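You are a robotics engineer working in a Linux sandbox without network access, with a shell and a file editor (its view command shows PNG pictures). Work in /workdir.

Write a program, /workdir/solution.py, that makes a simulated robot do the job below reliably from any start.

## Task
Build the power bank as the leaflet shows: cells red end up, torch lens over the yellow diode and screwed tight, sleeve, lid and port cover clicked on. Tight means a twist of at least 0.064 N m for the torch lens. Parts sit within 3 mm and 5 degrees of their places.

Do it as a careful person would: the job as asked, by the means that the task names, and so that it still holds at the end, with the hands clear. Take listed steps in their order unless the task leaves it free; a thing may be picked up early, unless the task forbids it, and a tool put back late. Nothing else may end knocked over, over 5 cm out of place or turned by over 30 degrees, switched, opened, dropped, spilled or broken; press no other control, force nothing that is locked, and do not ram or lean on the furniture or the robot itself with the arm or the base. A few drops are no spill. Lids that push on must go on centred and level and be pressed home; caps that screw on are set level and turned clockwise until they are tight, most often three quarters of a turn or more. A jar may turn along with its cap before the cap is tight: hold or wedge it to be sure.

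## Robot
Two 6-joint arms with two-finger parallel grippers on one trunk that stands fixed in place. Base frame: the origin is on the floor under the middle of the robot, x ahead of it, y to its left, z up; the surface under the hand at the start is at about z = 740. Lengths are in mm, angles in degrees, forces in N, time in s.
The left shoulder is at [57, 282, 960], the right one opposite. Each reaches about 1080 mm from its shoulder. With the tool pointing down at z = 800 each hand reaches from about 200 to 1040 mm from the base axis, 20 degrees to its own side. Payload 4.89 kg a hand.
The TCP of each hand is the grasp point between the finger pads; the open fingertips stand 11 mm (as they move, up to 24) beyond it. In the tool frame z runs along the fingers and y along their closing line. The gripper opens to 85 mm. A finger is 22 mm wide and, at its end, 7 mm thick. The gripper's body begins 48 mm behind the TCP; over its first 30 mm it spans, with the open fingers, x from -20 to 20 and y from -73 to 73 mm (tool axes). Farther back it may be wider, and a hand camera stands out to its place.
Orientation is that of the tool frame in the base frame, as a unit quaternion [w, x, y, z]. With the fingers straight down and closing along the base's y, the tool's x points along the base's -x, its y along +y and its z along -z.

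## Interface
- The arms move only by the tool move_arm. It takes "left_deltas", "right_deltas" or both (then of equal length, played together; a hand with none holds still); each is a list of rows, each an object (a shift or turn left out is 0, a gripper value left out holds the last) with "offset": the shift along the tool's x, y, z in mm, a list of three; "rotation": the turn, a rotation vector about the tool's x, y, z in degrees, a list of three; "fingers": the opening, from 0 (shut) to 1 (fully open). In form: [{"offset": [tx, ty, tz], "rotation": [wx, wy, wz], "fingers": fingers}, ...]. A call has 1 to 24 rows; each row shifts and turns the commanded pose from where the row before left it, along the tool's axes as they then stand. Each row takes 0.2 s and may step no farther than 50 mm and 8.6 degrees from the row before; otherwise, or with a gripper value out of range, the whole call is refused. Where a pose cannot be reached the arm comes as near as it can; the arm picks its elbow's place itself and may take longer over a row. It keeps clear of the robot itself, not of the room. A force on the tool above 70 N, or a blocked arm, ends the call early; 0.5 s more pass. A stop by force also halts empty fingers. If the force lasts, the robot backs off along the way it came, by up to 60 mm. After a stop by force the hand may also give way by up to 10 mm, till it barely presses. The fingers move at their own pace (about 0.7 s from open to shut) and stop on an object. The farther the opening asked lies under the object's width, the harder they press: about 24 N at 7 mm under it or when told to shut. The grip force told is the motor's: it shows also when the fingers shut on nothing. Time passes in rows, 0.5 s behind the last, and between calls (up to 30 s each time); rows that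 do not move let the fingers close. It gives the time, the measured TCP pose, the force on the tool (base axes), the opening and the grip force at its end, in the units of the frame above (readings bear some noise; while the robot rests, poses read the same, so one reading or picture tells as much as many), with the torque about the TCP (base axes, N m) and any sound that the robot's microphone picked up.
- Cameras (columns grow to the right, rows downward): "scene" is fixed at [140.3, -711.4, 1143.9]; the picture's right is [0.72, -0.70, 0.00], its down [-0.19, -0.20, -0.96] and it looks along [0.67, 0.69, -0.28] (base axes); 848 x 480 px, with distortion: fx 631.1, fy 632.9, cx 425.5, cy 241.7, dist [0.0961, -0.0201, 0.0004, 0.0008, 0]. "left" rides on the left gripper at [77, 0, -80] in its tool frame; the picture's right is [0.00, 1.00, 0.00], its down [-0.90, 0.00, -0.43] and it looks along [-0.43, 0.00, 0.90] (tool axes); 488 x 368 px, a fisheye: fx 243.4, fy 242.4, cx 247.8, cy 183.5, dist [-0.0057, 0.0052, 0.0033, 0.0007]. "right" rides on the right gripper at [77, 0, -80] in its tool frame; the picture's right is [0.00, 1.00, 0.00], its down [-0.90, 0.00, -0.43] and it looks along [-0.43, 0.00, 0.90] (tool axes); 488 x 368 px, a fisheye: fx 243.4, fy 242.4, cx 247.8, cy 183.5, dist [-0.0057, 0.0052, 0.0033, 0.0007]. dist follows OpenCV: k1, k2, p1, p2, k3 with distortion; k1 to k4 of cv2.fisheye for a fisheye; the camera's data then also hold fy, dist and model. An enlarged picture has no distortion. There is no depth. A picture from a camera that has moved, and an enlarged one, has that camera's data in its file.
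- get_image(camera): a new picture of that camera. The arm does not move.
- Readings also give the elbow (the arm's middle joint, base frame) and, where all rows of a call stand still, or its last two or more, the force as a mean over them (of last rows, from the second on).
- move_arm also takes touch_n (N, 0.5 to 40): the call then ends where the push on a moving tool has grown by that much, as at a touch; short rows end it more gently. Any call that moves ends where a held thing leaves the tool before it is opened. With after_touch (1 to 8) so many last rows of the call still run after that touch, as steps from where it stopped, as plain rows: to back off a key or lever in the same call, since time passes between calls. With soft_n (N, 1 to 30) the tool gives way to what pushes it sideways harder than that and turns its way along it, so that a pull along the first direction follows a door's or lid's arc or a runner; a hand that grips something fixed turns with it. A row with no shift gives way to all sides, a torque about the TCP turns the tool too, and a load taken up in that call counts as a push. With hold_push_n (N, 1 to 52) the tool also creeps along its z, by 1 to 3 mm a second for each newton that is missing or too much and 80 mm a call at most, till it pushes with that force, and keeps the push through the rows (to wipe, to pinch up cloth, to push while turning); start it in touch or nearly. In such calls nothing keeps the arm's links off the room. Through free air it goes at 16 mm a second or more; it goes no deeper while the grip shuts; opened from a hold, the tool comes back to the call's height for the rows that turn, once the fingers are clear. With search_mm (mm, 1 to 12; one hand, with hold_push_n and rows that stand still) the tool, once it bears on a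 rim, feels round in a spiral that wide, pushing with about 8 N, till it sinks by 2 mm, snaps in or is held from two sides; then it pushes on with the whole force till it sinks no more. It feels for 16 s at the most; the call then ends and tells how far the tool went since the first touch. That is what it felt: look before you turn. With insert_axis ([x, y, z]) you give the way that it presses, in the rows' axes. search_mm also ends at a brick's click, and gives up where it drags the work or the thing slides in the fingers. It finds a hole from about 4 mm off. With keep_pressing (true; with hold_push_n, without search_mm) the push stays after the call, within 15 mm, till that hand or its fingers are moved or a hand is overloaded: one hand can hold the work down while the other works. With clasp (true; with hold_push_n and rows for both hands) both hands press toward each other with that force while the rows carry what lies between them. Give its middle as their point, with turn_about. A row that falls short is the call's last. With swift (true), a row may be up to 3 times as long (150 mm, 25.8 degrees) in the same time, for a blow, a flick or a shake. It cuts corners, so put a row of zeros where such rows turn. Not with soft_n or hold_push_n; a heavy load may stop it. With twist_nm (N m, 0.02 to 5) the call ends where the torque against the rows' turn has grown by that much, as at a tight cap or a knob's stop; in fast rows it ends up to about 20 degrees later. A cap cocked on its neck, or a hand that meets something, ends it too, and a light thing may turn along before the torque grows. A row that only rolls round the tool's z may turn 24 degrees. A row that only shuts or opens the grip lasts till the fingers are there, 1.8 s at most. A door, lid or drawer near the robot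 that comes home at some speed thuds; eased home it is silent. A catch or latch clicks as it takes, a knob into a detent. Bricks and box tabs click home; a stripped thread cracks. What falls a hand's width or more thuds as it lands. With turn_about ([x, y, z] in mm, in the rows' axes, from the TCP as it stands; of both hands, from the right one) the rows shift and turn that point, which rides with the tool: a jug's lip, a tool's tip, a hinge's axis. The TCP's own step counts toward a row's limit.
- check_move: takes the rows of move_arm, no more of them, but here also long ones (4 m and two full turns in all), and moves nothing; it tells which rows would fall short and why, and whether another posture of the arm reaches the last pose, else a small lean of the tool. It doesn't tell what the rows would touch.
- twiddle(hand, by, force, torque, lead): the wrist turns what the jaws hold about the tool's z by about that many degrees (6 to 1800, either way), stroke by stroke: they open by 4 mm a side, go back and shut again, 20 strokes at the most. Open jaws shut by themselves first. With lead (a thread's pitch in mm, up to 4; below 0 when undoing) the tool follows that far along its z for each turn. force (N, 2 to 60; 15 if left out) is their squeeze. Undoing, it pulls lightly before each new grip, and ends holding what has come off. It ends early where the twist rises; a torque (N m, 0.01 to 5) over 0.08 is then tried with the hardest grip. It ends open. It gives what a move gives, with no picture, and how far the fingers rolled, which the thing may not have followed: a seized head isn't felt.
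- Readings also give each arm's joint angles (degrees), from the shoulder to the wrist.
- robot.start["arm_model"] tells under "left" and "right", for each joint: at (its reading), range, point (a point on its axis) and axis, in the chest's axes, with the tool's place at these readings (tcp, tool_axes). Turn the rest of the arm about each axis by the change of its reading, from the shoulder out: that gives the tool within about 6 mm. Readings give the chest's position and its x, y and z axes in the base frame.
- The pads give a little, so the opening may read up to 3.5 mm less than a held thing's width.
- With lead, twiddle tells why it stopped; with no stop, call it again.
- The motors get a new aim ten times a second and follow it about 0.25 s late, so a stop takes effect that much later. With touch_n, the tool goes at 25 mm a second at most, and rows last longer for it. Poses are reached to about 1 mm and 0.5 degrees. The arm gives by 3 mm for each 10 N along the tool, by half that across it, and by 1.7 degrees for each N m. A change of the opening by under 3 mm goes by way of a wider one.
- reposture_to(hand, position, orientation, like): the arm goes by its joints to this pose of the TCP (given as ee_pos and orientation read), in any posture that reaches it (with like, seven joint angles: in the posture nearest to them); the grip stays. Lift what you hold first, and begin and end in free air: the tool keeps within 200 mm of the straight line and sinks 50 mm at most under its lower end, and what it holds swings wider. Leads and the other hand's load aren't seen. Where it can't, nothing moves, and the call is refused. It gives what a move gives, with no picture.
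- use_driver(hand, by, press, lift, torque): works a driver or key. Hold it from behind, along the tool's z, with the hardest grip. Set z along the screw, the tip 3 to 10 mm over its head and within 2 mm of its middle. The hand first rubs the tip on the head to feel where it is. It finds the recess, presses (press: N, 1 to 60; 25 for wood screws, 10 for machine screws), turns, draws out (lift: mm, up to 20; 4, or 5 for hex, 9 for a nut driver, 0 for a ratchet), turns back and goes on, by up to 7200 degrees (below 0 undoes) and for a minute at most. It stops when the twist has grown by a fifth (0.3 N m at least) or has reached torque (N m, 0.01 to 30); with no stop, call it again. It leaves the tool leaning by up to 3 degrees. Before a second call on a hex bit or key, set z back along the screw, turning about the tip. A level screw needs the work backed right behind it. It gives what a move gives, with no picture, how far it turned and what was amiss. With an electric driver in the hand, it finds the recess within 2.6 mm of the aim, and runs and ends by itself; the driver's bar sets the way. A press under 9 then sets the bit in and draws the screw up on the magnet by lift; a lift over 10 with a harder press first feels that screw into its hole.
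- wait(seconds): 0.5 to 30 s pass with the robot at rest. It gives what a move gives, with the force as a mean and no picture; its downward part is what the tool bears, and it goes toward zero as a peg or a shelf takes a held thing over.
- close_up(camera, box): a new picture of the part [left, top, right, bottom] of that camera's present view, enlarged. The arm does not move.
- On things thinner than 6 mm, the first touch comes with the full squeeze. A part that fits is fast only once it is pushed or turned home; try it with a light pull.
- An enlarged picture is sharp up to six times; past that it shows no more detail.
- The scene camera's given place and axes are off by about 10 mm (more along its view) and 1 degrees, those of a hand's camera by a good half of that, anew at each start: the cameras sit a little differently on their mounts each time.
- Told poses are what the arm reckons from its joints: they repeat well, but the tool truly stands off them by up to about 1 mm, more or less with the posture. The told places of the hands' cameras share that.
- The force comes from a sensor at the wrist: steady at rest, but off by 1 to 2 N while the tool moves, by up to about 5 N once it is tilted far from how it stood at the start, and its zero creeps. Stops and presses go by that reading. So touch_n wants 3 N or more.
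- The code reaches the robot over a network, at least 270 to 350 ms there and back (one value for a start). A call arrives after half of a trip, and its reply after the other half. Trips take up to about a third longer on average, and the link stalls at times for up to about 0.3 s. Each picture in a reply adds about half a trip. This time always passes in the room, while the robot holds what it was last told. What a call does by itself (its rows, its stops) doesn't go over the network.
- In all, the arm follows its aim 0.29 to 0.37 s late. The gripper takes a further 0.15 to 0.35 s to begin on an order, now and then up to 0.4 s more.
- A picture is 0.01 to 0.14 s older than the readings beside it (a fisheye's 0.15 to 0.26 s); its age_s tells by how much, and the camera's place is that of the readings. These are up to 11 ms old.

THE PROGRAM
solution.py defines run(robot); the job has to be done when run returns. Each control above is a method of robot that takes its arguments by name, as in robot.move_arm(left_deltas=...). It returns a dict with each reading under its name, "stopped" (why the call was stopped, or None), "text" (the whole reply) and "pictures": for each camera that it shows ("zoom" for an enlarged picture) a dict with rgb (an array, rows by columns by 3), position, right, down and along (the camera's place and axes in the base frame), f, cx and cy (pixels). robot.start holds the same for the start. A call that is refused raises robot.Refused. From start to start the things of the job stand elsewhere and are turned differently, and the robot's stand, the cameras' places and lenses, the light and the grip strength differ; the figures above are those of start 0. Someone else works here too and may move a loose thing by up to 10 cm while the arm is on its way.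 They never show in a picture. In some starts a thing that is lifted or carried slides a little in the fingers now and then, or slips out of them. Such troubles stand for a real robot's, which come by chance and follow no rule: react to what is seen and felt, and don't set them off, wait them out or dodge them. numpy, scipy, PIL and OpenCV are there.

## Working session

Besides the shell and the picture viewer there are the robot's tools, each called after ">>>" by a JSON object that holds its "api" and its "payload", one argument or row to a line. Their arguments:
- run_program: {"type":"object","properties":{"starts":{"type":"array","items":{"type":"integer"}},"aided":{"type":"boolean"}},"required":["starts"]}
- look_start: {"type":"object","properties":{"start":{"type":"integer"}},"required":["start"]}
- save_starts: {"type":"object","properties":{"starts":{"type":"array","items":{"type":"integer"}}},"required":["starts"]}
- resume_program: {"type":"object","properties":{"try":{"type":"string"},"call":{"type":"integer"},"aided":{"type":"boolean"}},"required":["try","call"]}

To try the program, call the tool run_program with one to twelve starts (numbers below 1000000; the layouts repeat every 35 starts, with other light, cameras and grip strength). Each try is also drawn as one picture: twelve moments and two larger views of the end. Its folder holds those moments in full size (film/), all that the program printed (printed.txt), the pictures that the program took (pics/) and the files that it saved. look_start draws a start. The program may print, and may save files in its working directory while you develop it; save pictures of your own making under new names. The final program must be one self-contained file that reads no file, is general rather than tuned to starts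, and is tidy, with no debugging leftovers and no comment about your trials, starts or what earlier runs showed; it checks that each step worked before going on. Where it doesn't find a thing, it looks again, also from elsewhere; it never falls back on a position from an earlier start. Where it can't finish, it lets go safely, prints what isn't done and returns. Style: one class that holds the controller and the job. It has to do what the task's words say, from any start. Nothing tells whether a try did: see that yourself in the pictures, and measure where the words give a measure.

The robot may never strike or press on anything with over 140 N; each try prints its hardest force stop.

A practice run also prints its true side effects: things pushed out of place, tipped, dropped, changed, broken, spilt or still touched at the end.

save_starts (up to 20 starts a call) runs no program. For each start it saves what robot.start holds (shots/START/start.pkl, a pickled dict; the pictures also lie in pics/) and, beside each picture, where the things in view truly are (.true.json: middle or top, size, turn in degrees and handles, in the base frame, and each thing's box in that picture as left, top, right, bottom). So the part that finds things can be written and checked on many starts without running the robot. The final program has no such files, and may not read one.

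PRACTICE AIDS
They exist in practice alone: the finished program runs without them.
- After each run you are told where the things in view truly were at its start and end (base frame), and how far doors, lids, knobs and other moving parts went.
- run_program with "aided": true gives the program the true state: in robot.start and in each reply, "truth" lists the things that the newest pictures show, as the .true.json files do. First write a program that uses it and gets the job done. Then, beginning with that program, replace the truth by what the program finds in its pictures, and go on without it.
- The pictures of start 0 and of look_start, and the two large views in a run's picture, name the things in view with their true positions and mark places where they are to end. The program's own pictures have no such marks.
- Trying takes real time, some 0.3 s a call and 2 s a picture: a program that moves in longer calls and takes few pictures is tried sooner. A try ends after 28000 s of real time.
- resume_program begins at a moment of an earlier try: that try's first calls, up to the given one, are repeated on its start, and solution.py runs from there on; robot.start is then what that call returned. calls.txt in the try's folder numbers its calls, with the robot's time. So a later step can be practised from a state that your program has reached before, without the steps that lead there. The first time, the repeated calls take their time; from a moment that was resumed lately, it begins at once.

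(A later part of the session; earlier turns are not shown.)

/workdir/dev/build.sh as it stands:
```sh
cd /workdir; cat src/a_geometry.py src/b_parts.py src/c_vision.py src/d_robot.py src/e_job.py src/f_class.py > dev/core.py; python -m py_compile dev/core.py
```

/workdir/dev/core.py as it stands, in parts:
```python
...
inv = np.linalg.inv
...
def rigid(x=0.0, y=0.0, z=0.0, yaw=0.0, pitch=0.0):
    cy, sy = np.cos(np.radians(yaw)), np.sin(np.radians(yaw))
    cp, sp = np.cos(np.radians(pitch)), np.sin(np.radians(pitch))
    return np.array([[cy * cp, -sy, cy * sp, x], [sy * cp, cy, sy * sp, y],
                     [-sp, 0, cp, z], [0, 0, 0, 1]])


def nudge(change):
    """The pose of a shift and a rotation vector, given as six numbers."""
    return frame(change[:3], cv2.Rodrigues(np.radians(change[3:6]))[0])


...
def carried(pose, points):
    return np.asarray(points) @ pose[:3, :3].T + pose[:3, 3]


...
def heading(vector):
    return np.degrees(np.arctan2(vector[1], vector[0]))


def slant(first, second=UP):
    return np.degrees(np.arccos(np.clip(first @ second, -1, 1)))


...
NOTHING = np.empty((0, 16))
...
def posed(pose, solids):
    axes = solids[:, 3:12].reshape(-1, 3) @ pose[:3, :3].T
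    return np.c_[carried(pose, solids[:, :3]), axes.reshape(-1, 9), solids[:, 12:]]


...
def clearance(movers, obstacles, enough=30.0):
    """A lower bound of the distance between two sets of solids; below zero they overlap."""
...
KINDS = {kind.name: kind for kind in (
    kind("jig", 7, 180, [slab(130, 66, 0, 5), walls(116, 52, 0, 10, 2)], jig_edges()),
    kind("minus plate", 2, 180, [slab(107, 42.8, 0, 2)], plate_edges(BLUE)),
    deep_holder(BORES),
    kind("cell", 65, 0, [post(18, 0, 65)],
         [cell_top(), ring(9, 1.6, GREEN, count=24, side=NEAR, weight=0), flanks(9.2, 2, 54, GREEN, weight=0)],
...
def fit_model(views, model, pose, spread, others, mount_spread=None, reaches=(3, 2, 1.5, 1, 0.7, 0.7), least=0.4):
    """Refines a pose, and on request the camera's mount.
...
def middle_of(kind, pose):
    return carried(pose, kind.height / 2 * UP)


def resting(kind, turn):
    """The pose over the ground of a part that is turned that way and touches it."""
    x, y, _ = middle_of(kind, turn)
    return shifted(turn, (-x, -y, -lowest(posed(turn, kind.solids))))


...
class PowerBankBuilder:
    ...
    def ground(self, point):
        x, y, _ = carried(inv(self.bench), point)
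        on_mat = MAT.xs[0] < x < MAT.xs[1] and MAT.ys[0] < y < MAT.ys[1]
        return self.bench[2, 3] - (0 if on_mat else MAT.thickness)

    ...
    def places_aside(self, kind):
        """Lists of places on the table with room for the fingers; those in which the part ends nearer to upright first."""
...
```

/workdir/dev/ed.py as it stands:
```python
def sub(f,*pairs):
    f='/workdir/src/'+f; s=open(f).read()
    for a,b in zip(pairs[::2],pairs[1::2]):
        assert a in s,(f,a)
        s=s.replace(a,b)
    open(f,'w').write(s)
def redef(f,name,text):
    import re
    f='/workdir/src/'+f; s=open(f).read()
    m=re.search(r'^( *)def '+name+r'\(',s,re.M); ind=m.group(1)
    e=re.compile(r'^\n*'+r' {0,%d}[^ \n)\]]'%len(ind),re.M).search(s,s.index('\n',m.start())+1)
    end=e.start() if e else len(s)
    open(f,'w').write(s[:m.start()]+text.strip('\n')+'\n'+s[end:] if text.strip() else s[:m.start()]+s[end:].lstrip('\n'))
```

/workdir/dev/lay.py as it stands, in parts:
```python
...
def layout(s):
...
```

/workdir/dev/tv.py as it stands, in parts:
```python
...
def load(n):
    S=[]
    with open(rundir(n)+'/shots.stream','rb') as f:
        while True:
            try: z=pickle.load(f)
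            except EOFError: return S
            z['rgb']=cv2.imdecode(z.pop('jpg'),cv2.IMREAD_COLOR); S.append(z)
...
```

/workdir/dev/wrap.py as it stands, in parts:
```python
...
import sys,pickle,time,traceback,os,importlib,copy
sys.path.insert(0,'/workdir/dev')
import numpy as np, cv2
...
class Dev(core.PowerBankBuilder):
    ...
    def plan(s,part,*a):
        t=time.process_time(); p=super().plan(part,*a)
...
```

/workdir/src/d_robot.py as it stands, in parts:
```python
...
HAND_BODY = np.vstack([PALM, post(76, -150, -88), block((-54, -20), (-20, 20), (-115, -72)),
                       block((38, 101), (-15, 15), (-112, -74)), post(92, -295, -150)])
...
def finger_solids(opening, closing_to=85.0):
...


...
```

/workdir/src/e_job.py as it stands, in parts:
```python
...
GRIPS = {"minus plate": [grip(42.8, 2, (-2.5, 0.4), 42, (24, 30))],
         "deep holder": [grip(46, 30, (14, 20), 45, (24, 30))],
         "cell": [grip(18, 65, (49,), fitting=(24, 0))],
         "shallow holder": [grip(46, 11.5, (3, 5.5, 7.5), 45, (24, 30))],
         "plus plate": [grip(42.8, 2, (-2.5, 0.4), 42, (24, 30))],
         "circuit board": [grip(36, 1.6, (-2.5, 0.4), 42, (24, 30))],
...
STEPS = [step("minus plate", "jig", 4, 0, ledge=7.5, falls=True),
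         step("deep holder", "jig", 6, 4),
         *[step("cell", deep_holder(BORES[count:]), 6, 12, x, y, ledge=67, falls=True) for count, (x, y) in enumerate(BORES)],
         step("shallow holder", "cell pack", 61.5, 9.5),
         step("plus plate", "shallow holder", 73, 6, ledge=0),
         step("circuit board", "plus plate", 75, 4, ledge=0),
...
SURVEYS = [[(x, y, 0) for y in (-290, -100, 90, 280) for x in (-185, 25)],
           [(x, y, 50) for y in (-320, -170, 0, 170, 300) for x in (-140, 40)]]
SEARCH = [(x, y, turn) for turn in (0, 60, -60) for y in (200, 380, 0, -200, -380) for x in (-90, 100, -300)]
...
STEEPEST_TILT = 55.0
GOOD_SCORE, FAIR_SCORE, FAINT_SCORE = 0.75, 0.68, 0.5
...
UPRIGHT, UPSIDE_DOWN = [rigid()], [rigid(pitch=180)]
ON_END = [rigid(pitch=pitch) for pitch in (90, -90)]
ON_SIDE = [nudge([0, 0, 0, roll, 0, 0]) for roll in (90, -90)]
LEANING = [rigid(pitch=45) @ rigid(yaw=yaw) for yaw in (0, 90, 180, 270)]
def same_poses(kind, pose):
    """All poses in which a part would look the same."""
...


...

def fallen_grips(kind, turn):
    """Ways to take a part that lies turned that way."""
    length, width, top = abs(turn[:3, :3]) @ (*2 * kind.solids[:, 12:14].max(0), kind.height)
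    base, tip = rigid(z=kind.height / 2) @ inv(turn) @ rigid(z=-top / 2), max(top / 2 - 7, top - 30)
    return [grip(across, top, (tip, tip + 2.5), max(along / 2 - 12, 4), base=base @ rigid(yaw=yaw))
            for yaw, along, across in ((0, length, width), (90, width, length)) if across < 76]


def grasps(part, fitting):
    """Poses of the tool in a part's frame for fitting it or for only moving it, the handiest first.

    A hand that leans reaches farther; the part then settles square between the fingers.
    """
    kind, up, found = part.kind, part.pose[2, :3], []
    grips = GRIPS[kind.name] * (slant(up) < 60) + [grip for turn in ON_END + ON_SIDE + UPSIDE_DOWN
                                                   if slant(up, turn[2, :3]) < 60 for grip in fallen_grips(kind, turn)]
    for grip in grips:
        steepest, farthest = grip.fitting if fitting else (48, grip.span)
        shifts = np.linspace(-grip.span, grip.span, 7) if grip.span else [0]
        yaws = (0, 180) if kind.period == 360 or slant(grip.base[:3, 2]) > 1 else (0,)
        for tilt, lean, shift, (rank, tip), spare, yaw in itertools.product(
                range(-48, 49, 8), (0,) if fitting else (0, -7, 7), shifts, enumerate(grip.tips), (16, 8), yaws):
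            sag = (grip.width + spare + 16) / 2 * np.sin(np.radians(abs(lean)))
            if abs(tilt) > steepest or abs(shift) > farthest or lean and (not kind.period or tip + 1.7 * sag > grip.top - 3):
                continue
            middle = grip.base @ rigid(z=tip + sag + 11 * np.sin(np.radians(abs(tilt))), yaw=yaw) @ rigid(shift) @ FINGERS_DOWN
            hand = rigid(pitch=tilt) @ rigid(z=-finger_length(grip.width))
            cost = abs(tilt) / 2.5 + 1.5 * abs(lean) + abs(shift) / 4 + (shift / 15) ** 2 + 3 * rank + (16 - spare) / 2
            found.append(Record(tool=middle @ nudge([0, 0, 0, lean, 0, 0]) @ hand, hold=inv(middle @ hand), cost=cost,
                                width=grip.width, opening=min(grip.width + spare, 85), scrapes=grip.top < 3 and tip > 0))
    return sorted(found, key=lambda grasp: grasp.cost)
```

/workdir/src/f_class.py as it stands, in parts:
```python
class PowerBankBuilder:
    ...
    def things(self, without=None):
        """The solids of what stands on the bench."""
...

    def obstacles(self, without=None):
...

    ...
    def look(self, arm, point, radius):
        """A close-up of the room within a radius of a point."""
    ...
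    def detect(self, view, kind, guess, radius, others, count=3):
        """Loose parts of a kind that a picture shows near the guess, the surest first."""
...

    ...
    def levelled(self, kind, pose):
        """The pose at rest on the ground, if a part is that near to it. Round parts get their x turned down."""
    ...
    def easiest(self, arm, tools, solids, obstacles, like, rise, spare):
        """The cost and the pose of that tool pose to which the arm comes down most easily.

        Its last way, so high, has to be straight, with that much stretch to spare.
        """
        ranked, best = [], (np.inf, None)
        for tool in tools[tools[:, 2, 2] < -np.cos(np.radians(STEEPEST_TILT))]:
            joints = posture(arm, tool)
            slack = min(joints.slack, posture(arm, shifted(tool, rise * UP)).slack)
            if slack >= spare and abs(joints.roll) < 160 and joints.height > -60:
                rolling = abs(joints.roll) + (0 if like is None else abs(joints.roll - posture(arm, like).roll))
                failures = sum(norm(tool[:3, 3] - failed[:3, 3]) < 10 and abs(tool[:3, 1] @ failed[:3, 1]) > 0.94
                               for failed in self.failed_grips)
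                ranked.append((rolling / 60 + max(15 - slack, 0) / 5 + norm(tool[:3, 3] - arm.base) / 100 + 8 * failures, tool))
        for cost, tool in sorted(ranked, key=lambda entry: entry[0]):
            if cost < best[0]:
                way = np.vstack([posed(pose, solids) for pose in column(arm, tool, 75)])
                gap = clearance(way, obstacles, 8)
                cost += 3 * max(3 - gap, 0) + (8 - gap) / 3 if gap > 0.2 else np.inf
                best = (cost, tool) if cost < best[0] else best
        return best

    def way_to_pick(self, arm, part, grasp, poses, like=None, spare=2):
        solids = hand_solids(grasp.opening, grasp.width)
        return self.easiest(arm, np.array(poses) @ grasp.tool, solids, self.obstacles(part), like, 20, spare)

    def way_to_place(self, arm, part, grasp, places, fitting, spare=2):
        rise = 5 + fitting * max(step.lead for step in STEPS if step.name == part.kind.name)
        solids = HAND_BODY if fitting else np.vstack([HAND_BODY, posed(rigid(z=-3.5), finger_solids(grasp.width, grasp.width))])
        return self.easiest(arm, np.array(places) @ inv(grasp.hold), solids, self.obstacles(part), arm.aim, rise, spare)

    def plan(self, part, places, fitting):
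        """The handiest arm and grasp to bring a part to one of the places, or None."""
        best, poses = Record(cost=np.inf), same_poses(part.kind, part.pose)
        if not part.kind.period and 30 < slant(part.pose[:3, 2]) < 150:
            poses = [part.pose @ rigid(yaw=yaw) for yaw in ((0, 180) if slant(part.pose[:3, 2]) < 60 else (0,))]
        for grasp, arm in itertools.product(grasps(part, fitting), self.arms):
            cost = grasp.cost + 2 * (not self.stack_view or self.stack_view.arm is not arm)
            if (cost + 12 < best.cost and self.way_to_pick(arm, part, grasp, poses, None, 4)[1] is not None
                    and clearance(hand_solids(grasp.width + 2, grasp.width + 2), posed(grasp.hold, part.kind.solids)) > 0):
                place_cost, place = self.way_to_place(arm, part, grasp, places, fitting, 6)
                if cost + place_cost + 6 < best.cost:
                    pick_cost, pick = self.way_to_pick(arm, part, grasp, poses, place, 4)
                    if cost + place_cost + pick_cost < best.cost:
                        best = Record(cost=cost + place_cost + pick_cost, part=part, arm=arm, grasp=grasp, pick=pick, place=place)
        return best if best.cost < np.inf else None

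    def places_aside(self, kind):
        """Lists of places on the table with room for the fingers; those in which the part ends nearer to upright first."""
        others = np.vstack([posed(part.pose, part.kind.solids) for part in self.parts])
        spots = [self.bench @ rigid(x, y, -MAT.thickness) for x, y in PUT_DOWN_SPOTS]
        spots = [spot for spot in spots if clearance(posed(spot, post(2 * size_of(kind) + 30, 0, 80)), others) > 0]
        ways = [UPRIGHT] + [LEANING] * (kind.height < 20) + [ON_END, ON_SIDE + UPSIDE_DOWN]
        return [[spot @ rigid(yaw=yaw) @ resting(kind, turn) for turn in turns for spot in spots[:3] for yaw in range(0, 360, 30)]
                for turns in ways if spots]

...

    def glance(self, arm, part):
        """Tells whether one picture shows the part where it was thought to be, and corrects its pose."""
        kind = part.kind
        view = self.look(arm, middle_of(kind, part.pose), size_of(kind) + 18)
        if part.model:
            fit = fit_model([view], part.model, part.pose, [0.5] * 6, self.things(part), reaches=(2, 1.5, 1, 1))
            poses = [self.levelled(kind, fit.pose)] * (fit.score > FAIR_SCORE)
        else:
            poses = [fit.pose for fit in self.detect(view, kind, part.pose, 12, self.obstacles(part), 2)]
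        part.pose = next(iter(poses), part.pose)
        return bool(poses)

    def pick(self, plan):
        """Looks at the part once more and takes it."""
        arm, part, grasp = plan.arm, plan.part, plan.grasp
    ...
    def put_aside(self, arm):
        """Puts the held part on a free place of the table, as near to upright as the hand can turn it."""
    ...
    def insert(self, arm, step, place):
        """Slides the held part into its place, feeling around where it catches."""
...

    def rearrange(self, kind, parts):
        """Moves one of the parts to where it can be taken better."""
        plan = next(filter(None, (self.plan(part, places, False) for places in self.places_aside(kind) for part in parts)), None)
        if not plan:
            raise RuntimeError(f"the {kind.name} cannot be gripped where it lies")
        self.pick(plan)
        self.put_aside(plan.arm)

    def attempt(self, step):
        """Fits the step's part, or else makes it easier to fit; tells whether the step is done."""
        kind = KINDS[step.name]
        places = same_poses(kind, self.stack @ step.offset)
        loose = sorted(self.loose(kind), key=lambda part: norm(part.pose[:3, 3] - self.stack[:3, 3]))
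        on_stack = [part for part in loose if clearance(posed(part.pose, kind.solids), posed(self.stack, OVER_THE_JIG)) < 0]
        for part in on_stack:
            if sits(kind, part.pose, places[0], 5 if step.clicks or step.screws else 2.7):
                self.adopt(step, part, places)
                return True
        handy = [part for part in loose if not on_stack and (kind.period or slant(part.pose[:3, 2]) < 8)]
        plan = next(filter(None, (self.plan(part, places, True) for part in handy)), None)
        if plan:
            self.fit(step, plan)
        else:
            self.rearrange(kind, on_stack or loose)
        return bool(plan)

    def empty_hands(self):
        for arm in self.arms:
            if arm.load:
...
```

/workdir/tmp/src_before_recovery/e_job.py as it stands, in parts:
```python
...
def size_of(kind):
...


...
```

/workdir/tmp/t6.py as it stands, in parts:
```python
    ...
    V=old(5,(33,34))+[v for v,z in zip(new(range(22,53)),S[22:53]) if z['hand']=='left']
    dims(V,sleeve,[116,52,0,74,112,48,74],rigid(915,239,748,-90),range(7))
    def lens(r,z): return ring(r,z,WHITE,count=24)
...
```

```bash
cd /workdir; cat > tmp/e2.py <<'E'
import sys; sys.path.insert(0,'/workdir/dev')
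from ed import *
sub('e_job.py','''    grips = GRIPS[kind.name] * (slant(up) < 60) + [grip for turn in ON_END + ON_SIDE + UPSIDE_DOWN
                                                   if slant(up, turn[2, :3]) < 60 for grip in fallen_grips(kind, turn)]
    for grip in grips:
''','''    grips = GRIPS[kind.name] + [grip for turn in ON_END + ON_SIDE + UPSIDE_DOWN for grip in fallen_grips(kind, turn)]
    for grip in (grip for grip in grips if slant(grip.base[:3, 2], up) < 60):
''')
redef('f_class.py','glance','''
    def glance(self, arm, part):
        """Tells whether one picture shows the part where it was thought to be, and corrects its pose."""
        kind = part.kind
        view = self.look(arm, middle_of(kind, part.pose), size_of(kind) + 18)
        if part.model:
            fit = fit_model([view], part.model, part.pose, [0.5] * 6, self.things(part), reaches=(2, 1.5, 1, 1))
            pose = self.levelled(kind, fit.pose) if fit.score > FAIR_SCORE else None
        else:
            pose = next((fit.pose for fit in self.detect(view, kind, part.pose, 12, self.obstacles(part), 2)), None)
        if pose is not None:
            part.pose = pose
        return pose is not None
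''')
sub('f_class.py','ways = [UPRIGHT] + [LEANING] * (kind.height < 20) + [ON_END, ON_SIDE + UPSIDE_DOWN]','ways = [UPRIGHT, LEANING if kind.height < 20 else [], ON_END, ON_SIDE + UPSIDE_DOWN]','for turns in ways if spots]','for turns in ways if turns and spots]')
E
python tmp/e2.py; sh dev/build.sh; cd dev; export OMP_NUM_THREADS=1; time (python lay.py $(seq 0 17) > ../tmp/l1.txt 2>&1 & python lay.py $(seq 18 34) > ../tmp/l2.txt 2>&1; wait); cat ../tmp/l1.txt ../tmp/l2.txt | cut -c1-200 | tr '\n' ' ' | sed 's/  \(relay\|costly\|none\|STILL\)/\n&/g' | head -60
```

```text
== 0 == 1 == 2 
  relay sleeve [915. 140. 748.] 0.2s left cost 21.4 grasp [ 0.    0.   74.59] z [ 0.  0. -1.] open 68 
  costly lid right cost 37.6 grasp [20.67 -0.   29.32] z [-0.28  0.   -0.96] open 68 == 3 == 4 == 5 == 6 
  relay cell [1076.   232.   739.5] 0.2s left cost 33.5 grasp [-12.93   0.    75.52] z [ 0.53  0.   -0.85] open 34 == 7 
  relay torch lens [ 925. -200.  748.] 0.3s right cost 20.9 grasp [ 0.    0.   26.93] z [ 0.  0. -1.] open 41 == 8 
  relay torch lens [ 925. -200.  748.] 0.2s right cost 21.1 grasp [ 0.    0.   26.93] z [ 0.  0. -1.] open 41 == 9 == 10 
  relay sleeve [965. 140. 748.] 0.4s left cost 36.8 grasp [-2.86 -2.48 80.88] z [ 0.14  0.12 -0.98] open 68 
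  relay lid [965.   0. 748.] 1.7s left cost 62.4 grasp [-13.23  -1.92  28.84] z [ 0.64  0.09 -0.76] open 68 == 11 
  relay sleeve [965. 140. 748.] 0.4s left cost 36.6 grasp [-2.86 -2.48 80.88] z [ 0.14  0.12 -0.98] open 68 
  relay lid [965.   0. 748.] 1.6s left cost 62.2 grasp [-13.23  -1.92  28.84] z [ 0.64  0.09 -0.76] open 68 == 12 == 13 == 14 
  costly circuit board right cost 37.0 grasp [ 9.44 -0.   23.17] z [-0.41  0.   -0.91] open 52 
  relay sleeve [965. 190. 748.] 0.3s left cost 32.4 grasp [ 0.   -2.51 79.55] z [ 0.    0.12 -0.99] open 68 
  relay lid [965.  50. 748.] 1.0s left cost 44.8 grasp [-15.3    0.    28.45] z [ 0.74 -0.   -0.67] open 68 == 15 
  relay sleeve [965. 140. 748.] 0.3s left cost 36.5 grasp [-2.86 -2.48 80.88] z [ 0.14  0.12 -0.98] open 68 
  relay lid [965.   0. 748.] 2.2s left cost 62.1 grasp [-13.23  -1.92  28.84] z [ 0.64  0.09 -0.76] open 68 == 16 
  costly circuit board right cost 37.3 grasp [ 9.44  0.   23.17] z [-0.41  0.   -0.91] open 52 
  relay sleeve [965. 190. 748.] 0.3s left cost 32.5 grasp [ 0.   -2.51 79.55] z [ 0.    0.12 -0.99] open 68 
  relay lid [965.  50. 748.] 1.0s left cost 44.8 grasp [-15.3    0.    28.45] z [ 0.74 -0.   -0.67] open 68 == 17 == 18 == 19 
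  relay sleeve [915. 140. 748.] 0.2s left cost 21.2 grasp [ 0.    0.   74.59] z [ 0.  0. -1.] open 68 
  costly lid right cost 37.8 grasp [20.67 -0.   29.32] z [-0.28  0.   -0.96] open 68 == 20 == 21 == 22 
  relay deep holder [1023. -288.  746.] 0.9s right cost 58.6 grasp [-58.95   0.    37.69] z [ 0.64  0.   -0.77] open 62 == 23 == 24 == 25 
  relay sleeve [915. 140. 748.] 0.2s left cost 21.3 grasp [ 0.    0.   74.59] z [ 0.  0. -1.] open 68 
  costly lid right cost 37.8 grasp [20.67 -0.   29.32] z [-0.28  0.   -0.96] open 68 == 26 == 27 
  relay sleeve [965. 140. 748.] 0.5s left cost 36.5 grasp [-2.86 -2.48 80.88] z [ 0.14  0.12 -0.98] open 68 
  relay lid [965.   0. 748.] 2.1s left cost 62.1 grasp [-13.23  -1.92  28.84] z [ 0.64  0.09 -0.76] open 68 == 28 
  relay torch lens [ 925. -200.  748.] 0.2s right cost 21.0 grasp [ 0.    0.   26.93] z [ 0.  0. -1.] open 41 == 29 == 30 == 31 
  costly circuit board right cost 37.2 grasp [ 9.44 -0.   23.17] z [-0.41  0.   -0.91] open 52 
  relay sleeve [965. 190. 748.] 0.3s left cost 32.4 grasp [ 0.   -2.51 79.55] z [ 0.    0.12 -0.99] open 68 
  relay lid [965.  50. 748.] 1.1s left cost 46.1 grasp [-15.3    0.    28.45] z [ 0.74 -0.   -0.67] open 68 == 32 == 33 
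  relay sleeve [915. 190. 748.] 0.2s left cost 21.1 grasp [ 0.    0.   74.59] z [ 0.  0. -1.] open 68 
  relay lid [915.  50. 748.] 0.7s left cost 27.0 grasp [-2.86  0.   28.42] z [ 0.14  0.   -0.99] open 68 == 34 
real	0m52.159s
user	1m34.627s
sys	0m0.114s
```

```bash
cd /workdir; python - <<'E'
import sys; sys.path.insert(0,'/workdir/dev')
from ed import *
sub('e_job.py','for x in (-140, 40)]]','for x in (-90, 140)]]')
E
sh dev/build.sh; cat > dev/tp.py <<'E'
"""planner on toppled parts: tp.py seed count name turn"""
from lay import *
def upto(b,name,keep=0):
    for step in STEPS:
        loose=b.loose(KINDS[step.name])
        if step.name==name and len(loose)<=keep+1: return step,loose[0]
        if loose: p=loose[0]; p.pose=b.stack@step.offset; p.fitted=True
def chain(b,step,part):
    kind=part.kind; out=[]
    for i in range(5):
        if (kind.period or slant(part.pose[:3,2])<8) and b.plan(part,same_poses(kind,b.stack@step.offset),True): return out+['fit']
        p=next(filter(None,(b.plan(part,pl,False) for pl in b.places_aside(kind))),None)
        if not p: return out+['FAIL']
        part.pose=p.place@p.grasp.hold; t=slant(part.pose[:3,2]); out.append(f"w{p.grasp.width:.0f}c{p.cost:.0f}>{t:.0f}")
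        if 10<t<60: part.pose=rigid(*part.pose[:2,3],740)
        if kind.name=='port cover' and 80<t<100: part.pose=rigid(*part.pose[:2,3],740)@resting(kind,rigid(pitch=117))
        part.pose=b.levelled(kind,part.pose)
    return out+['LOOP']
if __name__=='__main__':
    rng=np.random.default_rng(int(sys.argv[1])); name=sys.argv[3]; kind=KINDS[name]; turn=nudge([0,0,0,*eval(sys.argv[4])]); keep=int(sys.argv[5]) if sys.argv[5:] else 0
    for n in range(int(sys.argv[2])):
        s=int(rng.integers(35)); b=layout(s); r=upto(b,name,keep)
        if not r: continue
        step,part=r; home=carried(inv(b.bench),part.pose[:3,3])
        while True:
            x,y=(rng.uniform(-250,150),rng.uniform(-150,380)) if name=='cell' else home[:2]*rng.uniform(.5,1)+rng.normal(0,25,2)
            p=b.bench@rigid(x,y); p[2,3]=b.ground(p[:3,3]); pose=p@rigid(yaw=rng.uniform(0,360))@resting(kind,turn)
            if clearance(posed(pose,kind.solids),b.obstacles(part))>-0.01: break
        part.pose=b.levelled(kind,pose); t=time.time(); c=chain(b,step,part)
        print(s,f'{x:.0f} {y:.0f} world {pose[0,3]:.0f} dir {heading(pose[:3,2 if abs(pose[2,2])<.5 else 0]):.0f} gap {clearance(posed(pose,kind.solids),b.things(part)):.0f}',*c,f'{time.time()-t:.0f}s',flush=True)
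E
cd dev; export OMP_NUM_THREADS=1; time (timeout 500 python tp.py 1 40 cell 0,90,0 > ../tmp/l1.txt 2>&1 & timeout 500 python tp.py 2 40 cell 0,90,0 > ../tmp/l2.txt 2>&1; wait); cat ../tmp/l1.txt ../tmp/l2.txt
```

```text
16 -125 74 world 774 dir -62 gap 3 w18c41>0 fit 4s
17 -196 64 world 659 dir 73 gap 28 w18c40>0 fit 4s
17 -66 -117 world 819 dir -129 gap 7 w18c41>0 fit 3s
9 91 164 world 958 dir 94 gap 4 FAIL 4s
12 -191 284 world 687 dir -114 gap 30 w18c38>0 fit 3s
29 65 -48 world 919 dir -71 gap 13 w65c34>90 w18c38>0 fit 6s
12 -217 303 world 627 dir -50 gap 30 w18c39>0 fit 3s
6 101 100 world 971 dir 99 gap 11 w65c32>90 w18c38>0 fit 7s
32 8 232 world 857 dir -59 gap 0 FAIL 5s
0 -137 -36 world 749 dir -130 gap 30 w18c38>0 fit 4s
29 108 74 world 1000 dir -148 gap 19 w65c34>90 w18c39>0 fit 7s
28 -240 207 world 596 dir -29 gap 30 w18c38>0 fit 4s
33 104 200 world 968 dir 88 gap 18 FAIL 4s
28 57 -38 world 907 dir -61 gap 1 FAIL 5s
11 80 -63 world 1018 dir 135 gap 18 w18c35>90 w18c40>0 fit 6s
2 74 31 world 970 dir -164 gap 7 w18c25>90 w18c40>0 fit 5s
30 148 -21 world 1015 dir 92 gap 1 FAIL 4s
6 -221 -13 world 642 dir -85 gap 5 w18c39>0 fit 4s
6 -71 45 world 769 dir 40 gap 7 w18c22>90 w18c38>0 fit 8s
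24 60 269 world 923 dir -87 gap 3 FAIL 5s
24 -219 109 world 638 dir 77 gap 30 w18c39>0 fit 4s
20 -197 118 world 661 dir -77 gap 30 w18c39>0 fit 4s
33 136 63 world 1010 dir 106 gap 5 FAIL 4s
10 86 57 world 969 dir -9 gap 16 w18c37>90 w18c38>0 fit 5s
0 -48 -141 world 849 dir 178 gap 13 w18c37>0 fit 2s
21 139 1 world 1004 dir -91 gap 10 FAIL 3s
30 -239 87 world 648 dir 134 gap 30 w18c38>0 fit 4s
15 -59 -82 world 850 dir 80 gap 12 w65c22>90 w18c38>0 fit 6s
5 -220 360 world 677 dir -166 gap 30 w18c20>90 w18c39>0 fit 8s
19 -236 -51 world 643 dir -117 gap 23 w18c37>0 fit 4s
16 -187 355 world 710 dir 56 gap 30 w65c22>90 w18c40>0 fit 8s
19 -146 -10 world 727 dir 104 gap 30 w18c40>0 fit 4s
22 -236 78 world 641 dir -113 gap 30 w18c38>0 fit 4s
3 -217 -35 world 676 dir 149 gap 8 w18c38>0 fit 3s
1 104 18 world 937 dir 8 gap 20 w18c33>90 w18c38>0 fit 6s
16 -197 55 world 735 dir 122 gap 30 w18c39>0 fit 4s
16 -3 -133 world 900 dir -69 gap 26 w18c44>0 fit 2s
30 -224 361 world 661 dir -128 gap 30 w18c37>0 fit 3s
33 -26 179 world 839 dir 90 gap 10 w65c23>90 w18c40>0 fit 7s
33 -16 -115 world 818 dir 19 gap 24 w18c22>90 w18c39>0 fit 8s
29 -10 236 world 843 dir 68 gap 13 w65c37>90 w18c39>0 fit 8s
9 -228 -4 world 655 dir -123 gap 15 w18c46>0 fit 4s
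10 -208 -43 world 683 dir -42 gap 19 w18c39>0 fit 4s
19 84 54 world 917 dir -9 gap 18 w18c32>90 w18c38>0 fit 7s
27 -205 -139 world 694 dir -60 gap 30 w18c38>0 fit 3s
20 -210 89 world 687 dir 176 gap 30 w18c38>0 fit 4s
21 -131 -145 world 718 dir -62 gap 12 w18c40>0 fit 3s
21 -206 -120 world 627 dir -7 gap 30 w18c39>0 fit 3s
12 -224 -52 world 672 dir 164 gap 30 w18c37>0 fit 4s
15 -4 -104 world 912 dir 92 gap 7 w18c25>90 w18c39>0 fit 6s
2 -249 331 world 632 dir -118 gap 30 w18c39>0 fit 4s
21 77 -88 world 910 dir -12 gap 9 w65c29>90 w18c39>0 fit 7s
5 -15 182 world 862 dir -111 gap 11 w18c49>0 fit 2s
33 107 -22 world 953 dir 55 gap 27 w18c31>90 w18c39>0 fit 7s
32 -146 74 world 728 dir 106 gap 12 w18c39>0 fit 4s
13 115 241 world 957 dir -42 gap 9 w18c46>90 w18c39>0 fit 7s
28 135 -143 world 992 dir -76 gap 7 w65c46>90 w65c20>90 w18c39>0 fit 12s
3 -153 98 world 732 dir 128 gap 12 w18c44>0 fit 4s
32 -61 -54 world 795 dir -72 gap 14 w18c45>0 fit 3s
6 -144 -144 world 696 dir -39 gap 21 w18c40>0 fit 4s
8 -190 -126 world 699 dir -136 gap 30 w18c39>0 fit 3s
33 -147 -66 world 704 dir 64 gap 30 w18c39>0 fit 4s
29 -82 -8 world 786 dir -96 gap 27 w18c40>0 fit 3s
10 85 35 world 981 dir -55 gap 20 w65c38>90 w18c39>0 fit 6s
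0 -53 -113 world 824 dir 112 gap 23 w18c48>0 fit 3s
1 -155 -62 world 686 dir 44 gap 30 w18c39>0 fit 4s
15 -198 281 world 689 dir -30 gap 30 w18c41>0 fit 3s
28 77 32 world 964 dir 132 gap 15 w18c29>90 w18c40>0 fit 6s
14 -228 100 world 668 dir -54 gap 30 w18c41>0 fit 4s
8 -213 237 world 626 dir 39 gap 30 w18c39>0 fit 3s
13 -176 264 world 696 dir -102 gap 25 w18c51>0 fit 3s
30 -68 -1 world 808 dir -111 gap 15 w18c40>0 fit 3s
30 109 -42 world 968 dir 80 gap 30 w65c40>90 w18c40>0 fit 7s
16 -155 -59 world 788 dir -150 gap 30 w18c39>0 fit 3s
16 26 -95 world 972 dir -167 gap 6 w65c26>90 w18c39>0 fit 8s
7 -229 25 world 637 dir -92 gap 30 w18c38>0 fit 4s
34 -231 198 world 611 dir -43 gap 30 w18c39>0 fit 4s
0 -68 -71 world 768 dir -27 gap 13 w18c22>90 w18c38>0 fit 8s
1 -212 -48 world 637 dir -62 gap 30 w18c40>0 fit 4s
22 -182 249 world 668 dir -62 gap 24 w18c26>90 w18c39>0 fit 8s
real	3m10.478s
user	6m15.949s
sys	0m0.157s
```

```bash
cd /workdir; python - <<'E'
import pickle
s=pickle.load(open('shots/0/start.pkl','rb'))
print(s['arm_model']['left'])
E
```

```text
{'at': [1.17, 16.59, 0.0, 94.55, 111.11, 89.95, 1.1], 'range': [[-170.0, 170.0], [-95.0, 112.0], [0.0, 0.0], [2.0, 164.0], [-66.0, 273.0], [-170.0, 170.0], [-175.0, 175.0]], 'point': [[60.0, 420.0, 0.0], [57.2, 282.0, 0.0], [57.2, 282.0, 0.0], [181.1, 410.5, 407.3], [546.7, 403.0, 266.0], [544.1, 276.1, 266.0], [644.0, 273.9, 165.9]], 'axis': [[0.0, 0.0, -1.0], [0.0204, 0.9998, 0.0], [0.0, 0.0, 0.0], [0.0204, 0.9998, 0.0], [-0.0204, -0.9998, 0.0], [0.9998, -0.0204, -0.0005], [0.0005, 0.0008, 1.0]], 'slides': [False, False, False, False, False, False, False], 'tcp': [644.0, 273.8, 23.9], 'tool_axes': [[-1.0, 0.0013, 0.0005], [0.0013, 1.0, -0.0008], [-0.0005, -0.0008, -1.0]]}
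```

```bash
cd /workdir; cat > tmp/e3.py <<'E'
import sys; sys.path.insert(0,'/workdir/dev')
from ed import *
sub('e_job.py','max(along / 2 - 12, 4)','max(along / 2 - 12, 6)')
sub('f_class.py','abs(joints.roll) < 160','abs(joints.roll) < 168')
redef('f_class.py','rearrange','''
    def plan_aside(self, parts):
        plans = (self.plan(part, places, False) for places in self.places_aside(parts[0].kind) for part in parts)
        return next(filter(None, plans), None)

    def plan_rearranging(self, parts):
        """A plan that brings one of the parts to where it can be taken better, or else takes a neighbour away."""
        plan = self.plan_aside(parts)
        around = sorted((clearance(posed(part.pose, part.kind.solids), posed(other.pose, other.kind.solids), 90), number)
                        for part in parts for number, other in enumerate(self.parts)
                        if not other.fitted and other.kind is not part.kind)
        for gap, number in around:
            if not plan and gap < 90:
                plan = self.plan_aside([self.parts[number]])
        if not plan:
            raise RuntimeError(f"the {parts[0].kind.name} cannot be gripped where it lies")
        return plan
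''')
sub('f_class.py','''            self.fit(step, plan)
        else:
            self.rearrange(kind, on_stack or loose)
        return bool(plan)
''','''            self.fit(step, plan)
            return True
        plan = self.plan_rearranging(on_stack or loose)
        self.pick(plan)
        self.put_aside(plan.arm)
        return False
''')
s=open('/workdir/dev/tp.py').read()
s=s.replace("""        p=next(filter(None,(b.plan(part,pl,False) for pl in b.places_aside(kind))),None)
        if not p: return out+['FAIL']
""","""        try: p=b.plan_rearranging([part])
        except RuntimeError: return out+['FAIL']
        if p.part is not part: p.part.pose=p.place@p.grasp.hold; out.append('move '+p.part.kind.name); continue
""").replace("range(5)","range(7)").replace("rng.uniform(-250,150),rng.uniform(-150,380)","rng.uniform(*eval(os.environ.get('XS','-250,150'))),rng.uniform(-150,380)")
open('/workdir/dev/tp.py','w').write(s)
E
python tmp/e3.py; sh dev/build.sh; cd dev; export OMP_NUM_THREADS=1 XS=-40,135; time (timeout 400 python tp.py 1 25 cell 0,90,0 > ../tmp/l1.txt 2>&1 & timeout 400 python tp.py 2 25 cell 0,90,0 > ../tmp/l2.txt 2>&1; wait); cat ../tmp/l1.txt ../tmp/l2.txt
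```

```text
16 98 11 world 1044 dir 163 gap 26 move lid FAIL 9s
17 6 248 world 877 dir 101 gap 5 w65c27>90 w18c39>0 fit 7s
17 109 164 world 976 dir 94 gap 22 w18c44>90 w18c38>0 fit 7s
16 92 -72 world 993 dir -65 gap 18 w65c32>90 w18c39>0 fit 6s
2 98 -48 world 952 dir -71 gap 28 w65c26>90 w18c38>0 fit 6s
23 -7 -107 world 839 dir -52 gap 11 w18c23>90 w18c39>0 fit 8s
23 113 100 world 983 dir 99 gap 24 w18c45>0 fit 2s
30 106 -1 world 964 dir 77 gap 30 w18c46>90 w18c38>0 fit 7s
24 76 -20 world 937 dir -83 gap 30 w18c43>0 fit 2s
22 104 -63 world 992 dir 135 gap 25 w65c32>90 w18c39>0 fit 7s
26 81 -55 world 972 dir 143 gap 17 w18c31>90 w18c38>0 fit 8s
11 112 185 world 1015 dir -68 gap 27 move lid move sleeve FAIL 14s
9 107 235 world 993 dir 131 gap 24 move sleeve w18c42>0 fit 8s
11 96 269 world 1009 dir -87 gap 30 move sleeve w65c35>90 w18c38>0 fit 11s
24 -27 109 world 831 dir 77 gap 9 w65c30>90 w18c40>0 fit 9s
20 -17 118 world 841 dir -77 gap 12 w18c31>90 w18c39>0 fit 9s
33 108 -84 world 977 dir -96 gap 18 w18c41>0 fit 2s
10 107 57 world 990 dir -9 gap 16 w18c37>90 w18c38>0 fit 6s
0 72 52 world 961 dir 137 gap 6 w18c44>90 w18c38>0 fit 8s
21 130 1 world 995 dir -91 gap 17 w65c41>90 w18c39>0 fit 7s
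30 109 171 world 962 dir -70 gap 13 w18c37>90 w18c38>0 fit 7s
15 70 42 world 983 dir -86 gap 27 move lid w65c30>90 w18c39>0 fit 13s
13 111 238 world 1002 dir -143 gap 16 move sleeve w18c40>0 fit 7s
0 10 265 world 876 dir 90 gap 4 w65c26>90 w18c39>0 fit 6s
18 -7 208 world 887 dir -155 gap 4 w18c42>0 fit 3s
29 77 74 world 964 dir -132 gap 0 w18c45>90 w18c38>0 fit 8s
9 116 261 world 994 dir 115 gap 23 move sleeve w18c44>0 fit 8s
31 111 82 world 1001 dir -39 gap 4 w18c43>90 w18c39>0 fit 7s
32 81 30 world 978 dir -172 gap 15 w18c29>90 w18c38>0 fit 6s
1 -22 -130 world 852 dir -107 gap 30 w18c40>0 fit 3s
7 94 66 world 948 dir 71 gap 15 w65c27>90 w18c38>0 fit 6s
34 -8 170 world 832 dir 41 gap 2 w18c23>90 w18c39>0 fit 6s
6 12 -145 world 862 dir -62 gap 7 w18c44>0 fit 3s
17 -3 148 world 857 dir -83 gap 14 w65c22>90 w18c39>0 fit 7s
3 69 54 world 964 dir 161 gap 2 w18c30>90 w18c39>0 fit 6s
20 104 140 world 961 dir -75 gap 11 w65c31>90 w18c38>0 fit 7s
28 103 -88 world 936 dir -12 gap 14 w18c37>90 w18c39>0 fit 8s
5 116 -22 world 962 dir 55 gap 19 w18c34>90 w18c38>0 fit 7s
33 -13 125 world 866 dir -116 gap 13 w65c23>90 w18c37>0 fit 8s
2 7 229 world 870 dir 85 gap 5 w65c29>90 w18c40>0 fit 8s
17 82 0 world 980 dir 175 gap 16 w18c29>90 w18c38>0 fit 8s
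6 3 98 world 888 dir 128 gap 1 w18c45>0 fit 2s
31 -7 101 world 895 dir 65 gap 3 w18c37>90 w18c40>0 fit 7s
32 68 0 world 901 dir -10 gap 1 w18c29>90 w18c38>0 fit 7s
27 6 -144 world 896 dir -39 gap 5 w18c23>90 w18c38>0 fit 6s
8 -14 -126 world 875 dir -136 gap 26 w18c39>0 fit 3s
33 92 43 world 975 dir -124 gap 29 w18c34>90 w18c39>0 fit 7s
15 107 35 world 1003 dir -55 gap 27 w65c39>90 w18c40>0 fit 6s
7 -31 127 world 835 dir 93 gap 3 w65c24>90 w18c39>0 fit 8s
13 -1 324 world 874 dir 109 gap 9 move sleeve w18c25>90 w18c39>0 fit 13s
real	2m56.457s
user	5m38.736s
sys	0m0.154s
```

```bash
cd /workdir/dev; export OMP_NUM_THREADS=1; t(){ echo "== $1 $2"; timeout 100 python tp.py 5 ${3:-4} "$1" $2; }; time ( (t "torch lens" 0,180,0; t "torch lens" 0,90,0; t "port cover" 0,180,0; t "port cover" 125,0,0; t "plus plate" 0,0,0; t "circuit board" 0,0,0 8) > ../tmp/l1.txt 2>&1 & (t lid 0,173,0 3; t "shallow holder" 0,172,0 3; t sleeve 90,0,0 3; t "deep holder" 90,0,0 3; t "deep holder" 0,90,0 3 ) > ../tmp/l2.txt 2>&1; wait); cat ../tmp/l1.txt ../tmp/l2.txt
```

```text
== torch lens 0,180,0
23 48 -220 world 913 dir -161 gap 8 w25c44>90 w25c37>0 fit 61s
== torch lens 0,90,0
23 48 -220 world 906 dir 19 gap 6 w15c29>45 fit 9s
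28 28 -196 world 886 dir 18 gap 9 w25c25>45 fit 5s
5 19 -235 world 876 dir -9 gap 15 w25c22>45 fit 5s
34 14 -244 world 886 dir 177 gap 13 w25c36>0 fit 2s
== port cover 0,180,0
23 48 -279 world 913 dir -161 gap 30 w26c35>90 w26c22>45 fit 28s
28 28 -241 world 893 dir -162 gap 17 w26c35>90 w26c22>45 fit 26s
5 19 -288 world 884 dir 171 gap 20 w26c36>90 w26c21>45 fit 22s
34 14 -306 world 879 dir -3 gap 19 w26c36>90 w26c21>45 fit 23s
== port cover 125,0,0
23 48 -279 world 912 dir 19 gap 30 w34c36>45 fit 16s
28 28 -241 world 892 dir 18 gap 17 w34c35>45 fit 15s
5 19 -288 world 884 dir -9 gap 24 w34c25>90 w26c21>45 fit 37s
34 14 -306 world 879 dir 177 gap 23 w34c30>45 fit 12s
== plus plate 0,0,0
23 -63 -282 world 802 dir -46 gap 2 fit 0s
28 -44 -150 world 821 dir -179 gap 11 fit 1s
11 -41 -140 world 874 dir -72 gap 15 fit 0s
15 -37 -170 world 878 dir 86 gap 22 fit 0s
== circuit board 0,0,0
23 15 -151 world 880 dir -46 gap 3 fit 1s
28 17 -121 world 882 dir -70 gap 4 fit 1s
5 -5 -123 world 860 dir -24 gap 8 fit 0s
11 16 -155 world 931 dir -99 gap 3 fit 1s
13 10 -118 world 875 dir 144 gap 4 fit 1s
28 56 -78 world 921 dir 18 gap 1 w36c62>0 fit 3s
34 55 -152 world 920 dir 177 gap 17 fit 1s
7 69 -152 world 934 dir -16 gap 10 fit 1s
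== lid 0,173,0
23 39 142 world 903 dir -161 gap 20 w52c19>180 w52c33>90 w52c38>0 fit 30s
28 57 114 world 923 dir -23 gap 29 w52c40>90 w52c34>0 fit 12s
9 32 147 world 897 dir 133 gap 18 w52c20>180 w52c34>90 w52c39>0 fit 37s
== shallow holder 0,172,0
23 -175 67 world 689 dir -161 gap 2 w46c35>90 w46c39>0 fit 20s
28 -172 49 world 693 dir -162 gap 23 w46c35>90 w46c39>0 fit 19s
5 -50 -152 world 814 dir 171 gap 3 w46c42>90 w46c39>0 fit 21s
== sleeve 90,0,0
23 39 268 world 892 dir -71 gap 17 w74c34>90 w52c33>0 fit 11s
28 57 254 world 907 dir 67 gap 2 w74c34>90 w52c34>0 fit 9s
9 32 278 world 924 dir -137 gap 7 w74c44>90 w52c34>0 fit 10s
== deep holder 90,0,0
23 -132 -272 world 728 dir -71 gap 30 w30c32>90 w46c34>0 fit 11s
28 -134 -98 world 745 dir 155 gap 2 w30c34>90 w46c35>0 fit 15s
4 -138 -33 world 726 dir -83 gap 30 w30c33>90 w46c37>0 fit 14s
== deep holder 0,90,0
23 -132 -272 world 719 dir 19 gap 30 w46c38>0 fit 7s
28 -158 -110 world 693 dir 18 gap 17 w46c55>0 fit 13s
5 -182 -7 world 668 dir -9 gap 30 w46c38>0 fit 9s
real	5m11.158s
user	9m8.063s
sys	0m0.677s
```

```bash
cd /workdir; cat > tmp/e4.py <<'E'
import sys; sys.path.insert(0,'/workdir/dev')
from ed import *
redef('f_class.py','way_to_place','''
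    def way_to_place(self, arm, part, grasp, places, fitting, spare=2):
        rise = 5 + fitting * max(step.lead for step in STEPS if step.name == part.kind.name)
        fingers = NOTHING if fitting else posed(rigid(z=-3.5), finger_solids(grasp.width + 14, grasp.width))
        return self.easiest(arm, placing_tools(places, grasp.hold), np.vstack([HAND_BODY, fingers]),
                            self.obstacles(part), arm.aim, rise, spare)
''')
sub('f_class.py','''        for tool in tools[tools[:, 2, 2] < -np.cos(np.radians(STEEPEST_TILT))]:
''','''        for tool in downward(tools):
''','''        for grasp, arm in itertools.product(grasps(part, fitting), self.arms):
''','''        suitable = [grasp for grasp in grasps(part, fitting) if len(placing_tools(places, grasp.hold))]
        for grasp, arm in itertools.product(suitable, self.arms):
''','''        return [[spot @ rigid(yaw=yaw) @ resting(kind, turn) for turn in turns for spot in spots[:3] for yaw in range(0, 360, 30)]
                for turns''','''        return [np.array([spot @ rigid(yaw=yaw) @ resting(kind, turn) for turn in turns for spot in spots[:3] for yaw in range(0, 360, 30)])
                for turns''','np.array(poses) @ grasp.tool','poses @ grasp.tool')
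sub('e_job.py','''def fallen_grips(''','''def downward(tools):
    return tools[tools[:, 2, 2] < -np.cos(np.radians(STEEPEST_TILT))]


def placing_tools(places, hold):
    """Poses of the tool that bring a held part to one of the places with the fingers on either side of it."""
    tools = downward(places @ inv(hold))
    return tools[abs(tools[:, 2, 1]) < 0.2]


def fallen_grips(''')
E
python tmp/e4.py; sh dev/build.sh; cd dev; export OMP_NUM_THREADS=1; t(){ echo "== $1 $2"; timeout 100 python tp.py 5 ${3:-4} "$1" $2; }; time ( (t "torch lens" 0,180,0 8; t "torch lens" 0,90,0 8;  ) > ../tmp/l1.txt 2>&1 & (t "port cover" 0,180,0; t "port cover" 125,0,0 6; t lid 0,173,0 3 ) > ../tmp/l2.txt 2>&1; wait); cat ../tmp/l1.txt ../tmp/l2.txt
```

```text
== torch lens 0,180,0
23 48 -220 world 913 dir -161 gap 8 w25c44>90 w25c37>0 fit 4s
28 28 -196 world 893 dir -162 gap 5 w25c43>90 w25c36>0 fit 5s
5 19 -235 world 884 dir 171 gap 12 w25c42>90 w25c38>0 fit 4s
34 14 -244 world 879 dir -3 gap 7 w25c43>90 w25c38>0 fit 4s
23 14 -121 world 879 dir 137 gap 19 w25c43>90 w25c37>0 fit 5s
23 32 -246 world 897 dir 75 gap 26 w25c43>90 w25c37>0 fit 4s
26 37 -218 world 902 dir -63 gap 5 w25c43>90 w25c37>0 fit 4s
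0 20 -225 world 885 dir 71 gap 17 w25c42>90 w25c37>0 fit 4s
== torch lens 0,90,0
23 48 -220 world 906 dir 19 gap 6 w25c35>45 fit 1s
28 28 -196 world 886 dir 18 gap 9 w25c25>45 fit 2s
5 19 -235 world 876 dir -9 gap 15 w25c22>45 fit 1s
34 14 -244 world 886 dir 177 gap 13 w25c36>0 fit 0s
23 14 -121 world 874 dir -43 gap 18 w25c24>45 fit 2s
23 32 -246 world 899 dir -105 gap 25 w25c23>45 fit 2s
26 37 -218 world 906 dir 117 gap 6 w25c63>0 fit 1s
0 20 -225 world 888 dir -109 gap 23 w25c39>0 fit 1s
== port cover 0,180,0
23 48 -279 world 913 dir -161 gap 30 w26c35>90 w26c22>45 fit 3s
28 28 -241 world 893 dir -162 gap 17 w26c35>90 w26c22>45 fit 3s
5 19 -288 world 884 dir 171 gap 20 w26c36>90 w26c21>45 fit 2s
34 14 -306 world 879 dir -3 gap 19 w26c36>90 w26c21>45 fit 2s
== port cover 125,0,0
23 48 -279 world 912 dir 19 gap 30 w34c36>45 fit 3s
28 28 -241 world 892 dir 18 gap 17 w34c35>45 fit 4s
5 19 -288 world 884 dir -9 gap 24 w34c25>90 w26c21>45 fit 9s
34 14 -306 world 879 dir 177 gap 23 w34c30>45 fit 4s
23 14 -156 world 880 dir -43 gap 30 w34c29>45 fit 3s
23 42 -150 world 906 dir 82 gap 17 w34c31>180 w26c36>90 w26c21>45 fit 11s
== lid 0,173,0
23 39 142 world 903 dir -161 gap 20 w52c19>180 w52c33>90 w52c38>0 fit 3s
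28 57 114 world 923 dir -23 gap 29 w52c40>90 w52c34>0 fit 1s
9 32 147 world 897 dir 133 gap 18 w52c20>180 w52c34>90 w52c39>0 fit 3s
real	0m54.893s
user	1m39.062s
sys	0m0.268s
```

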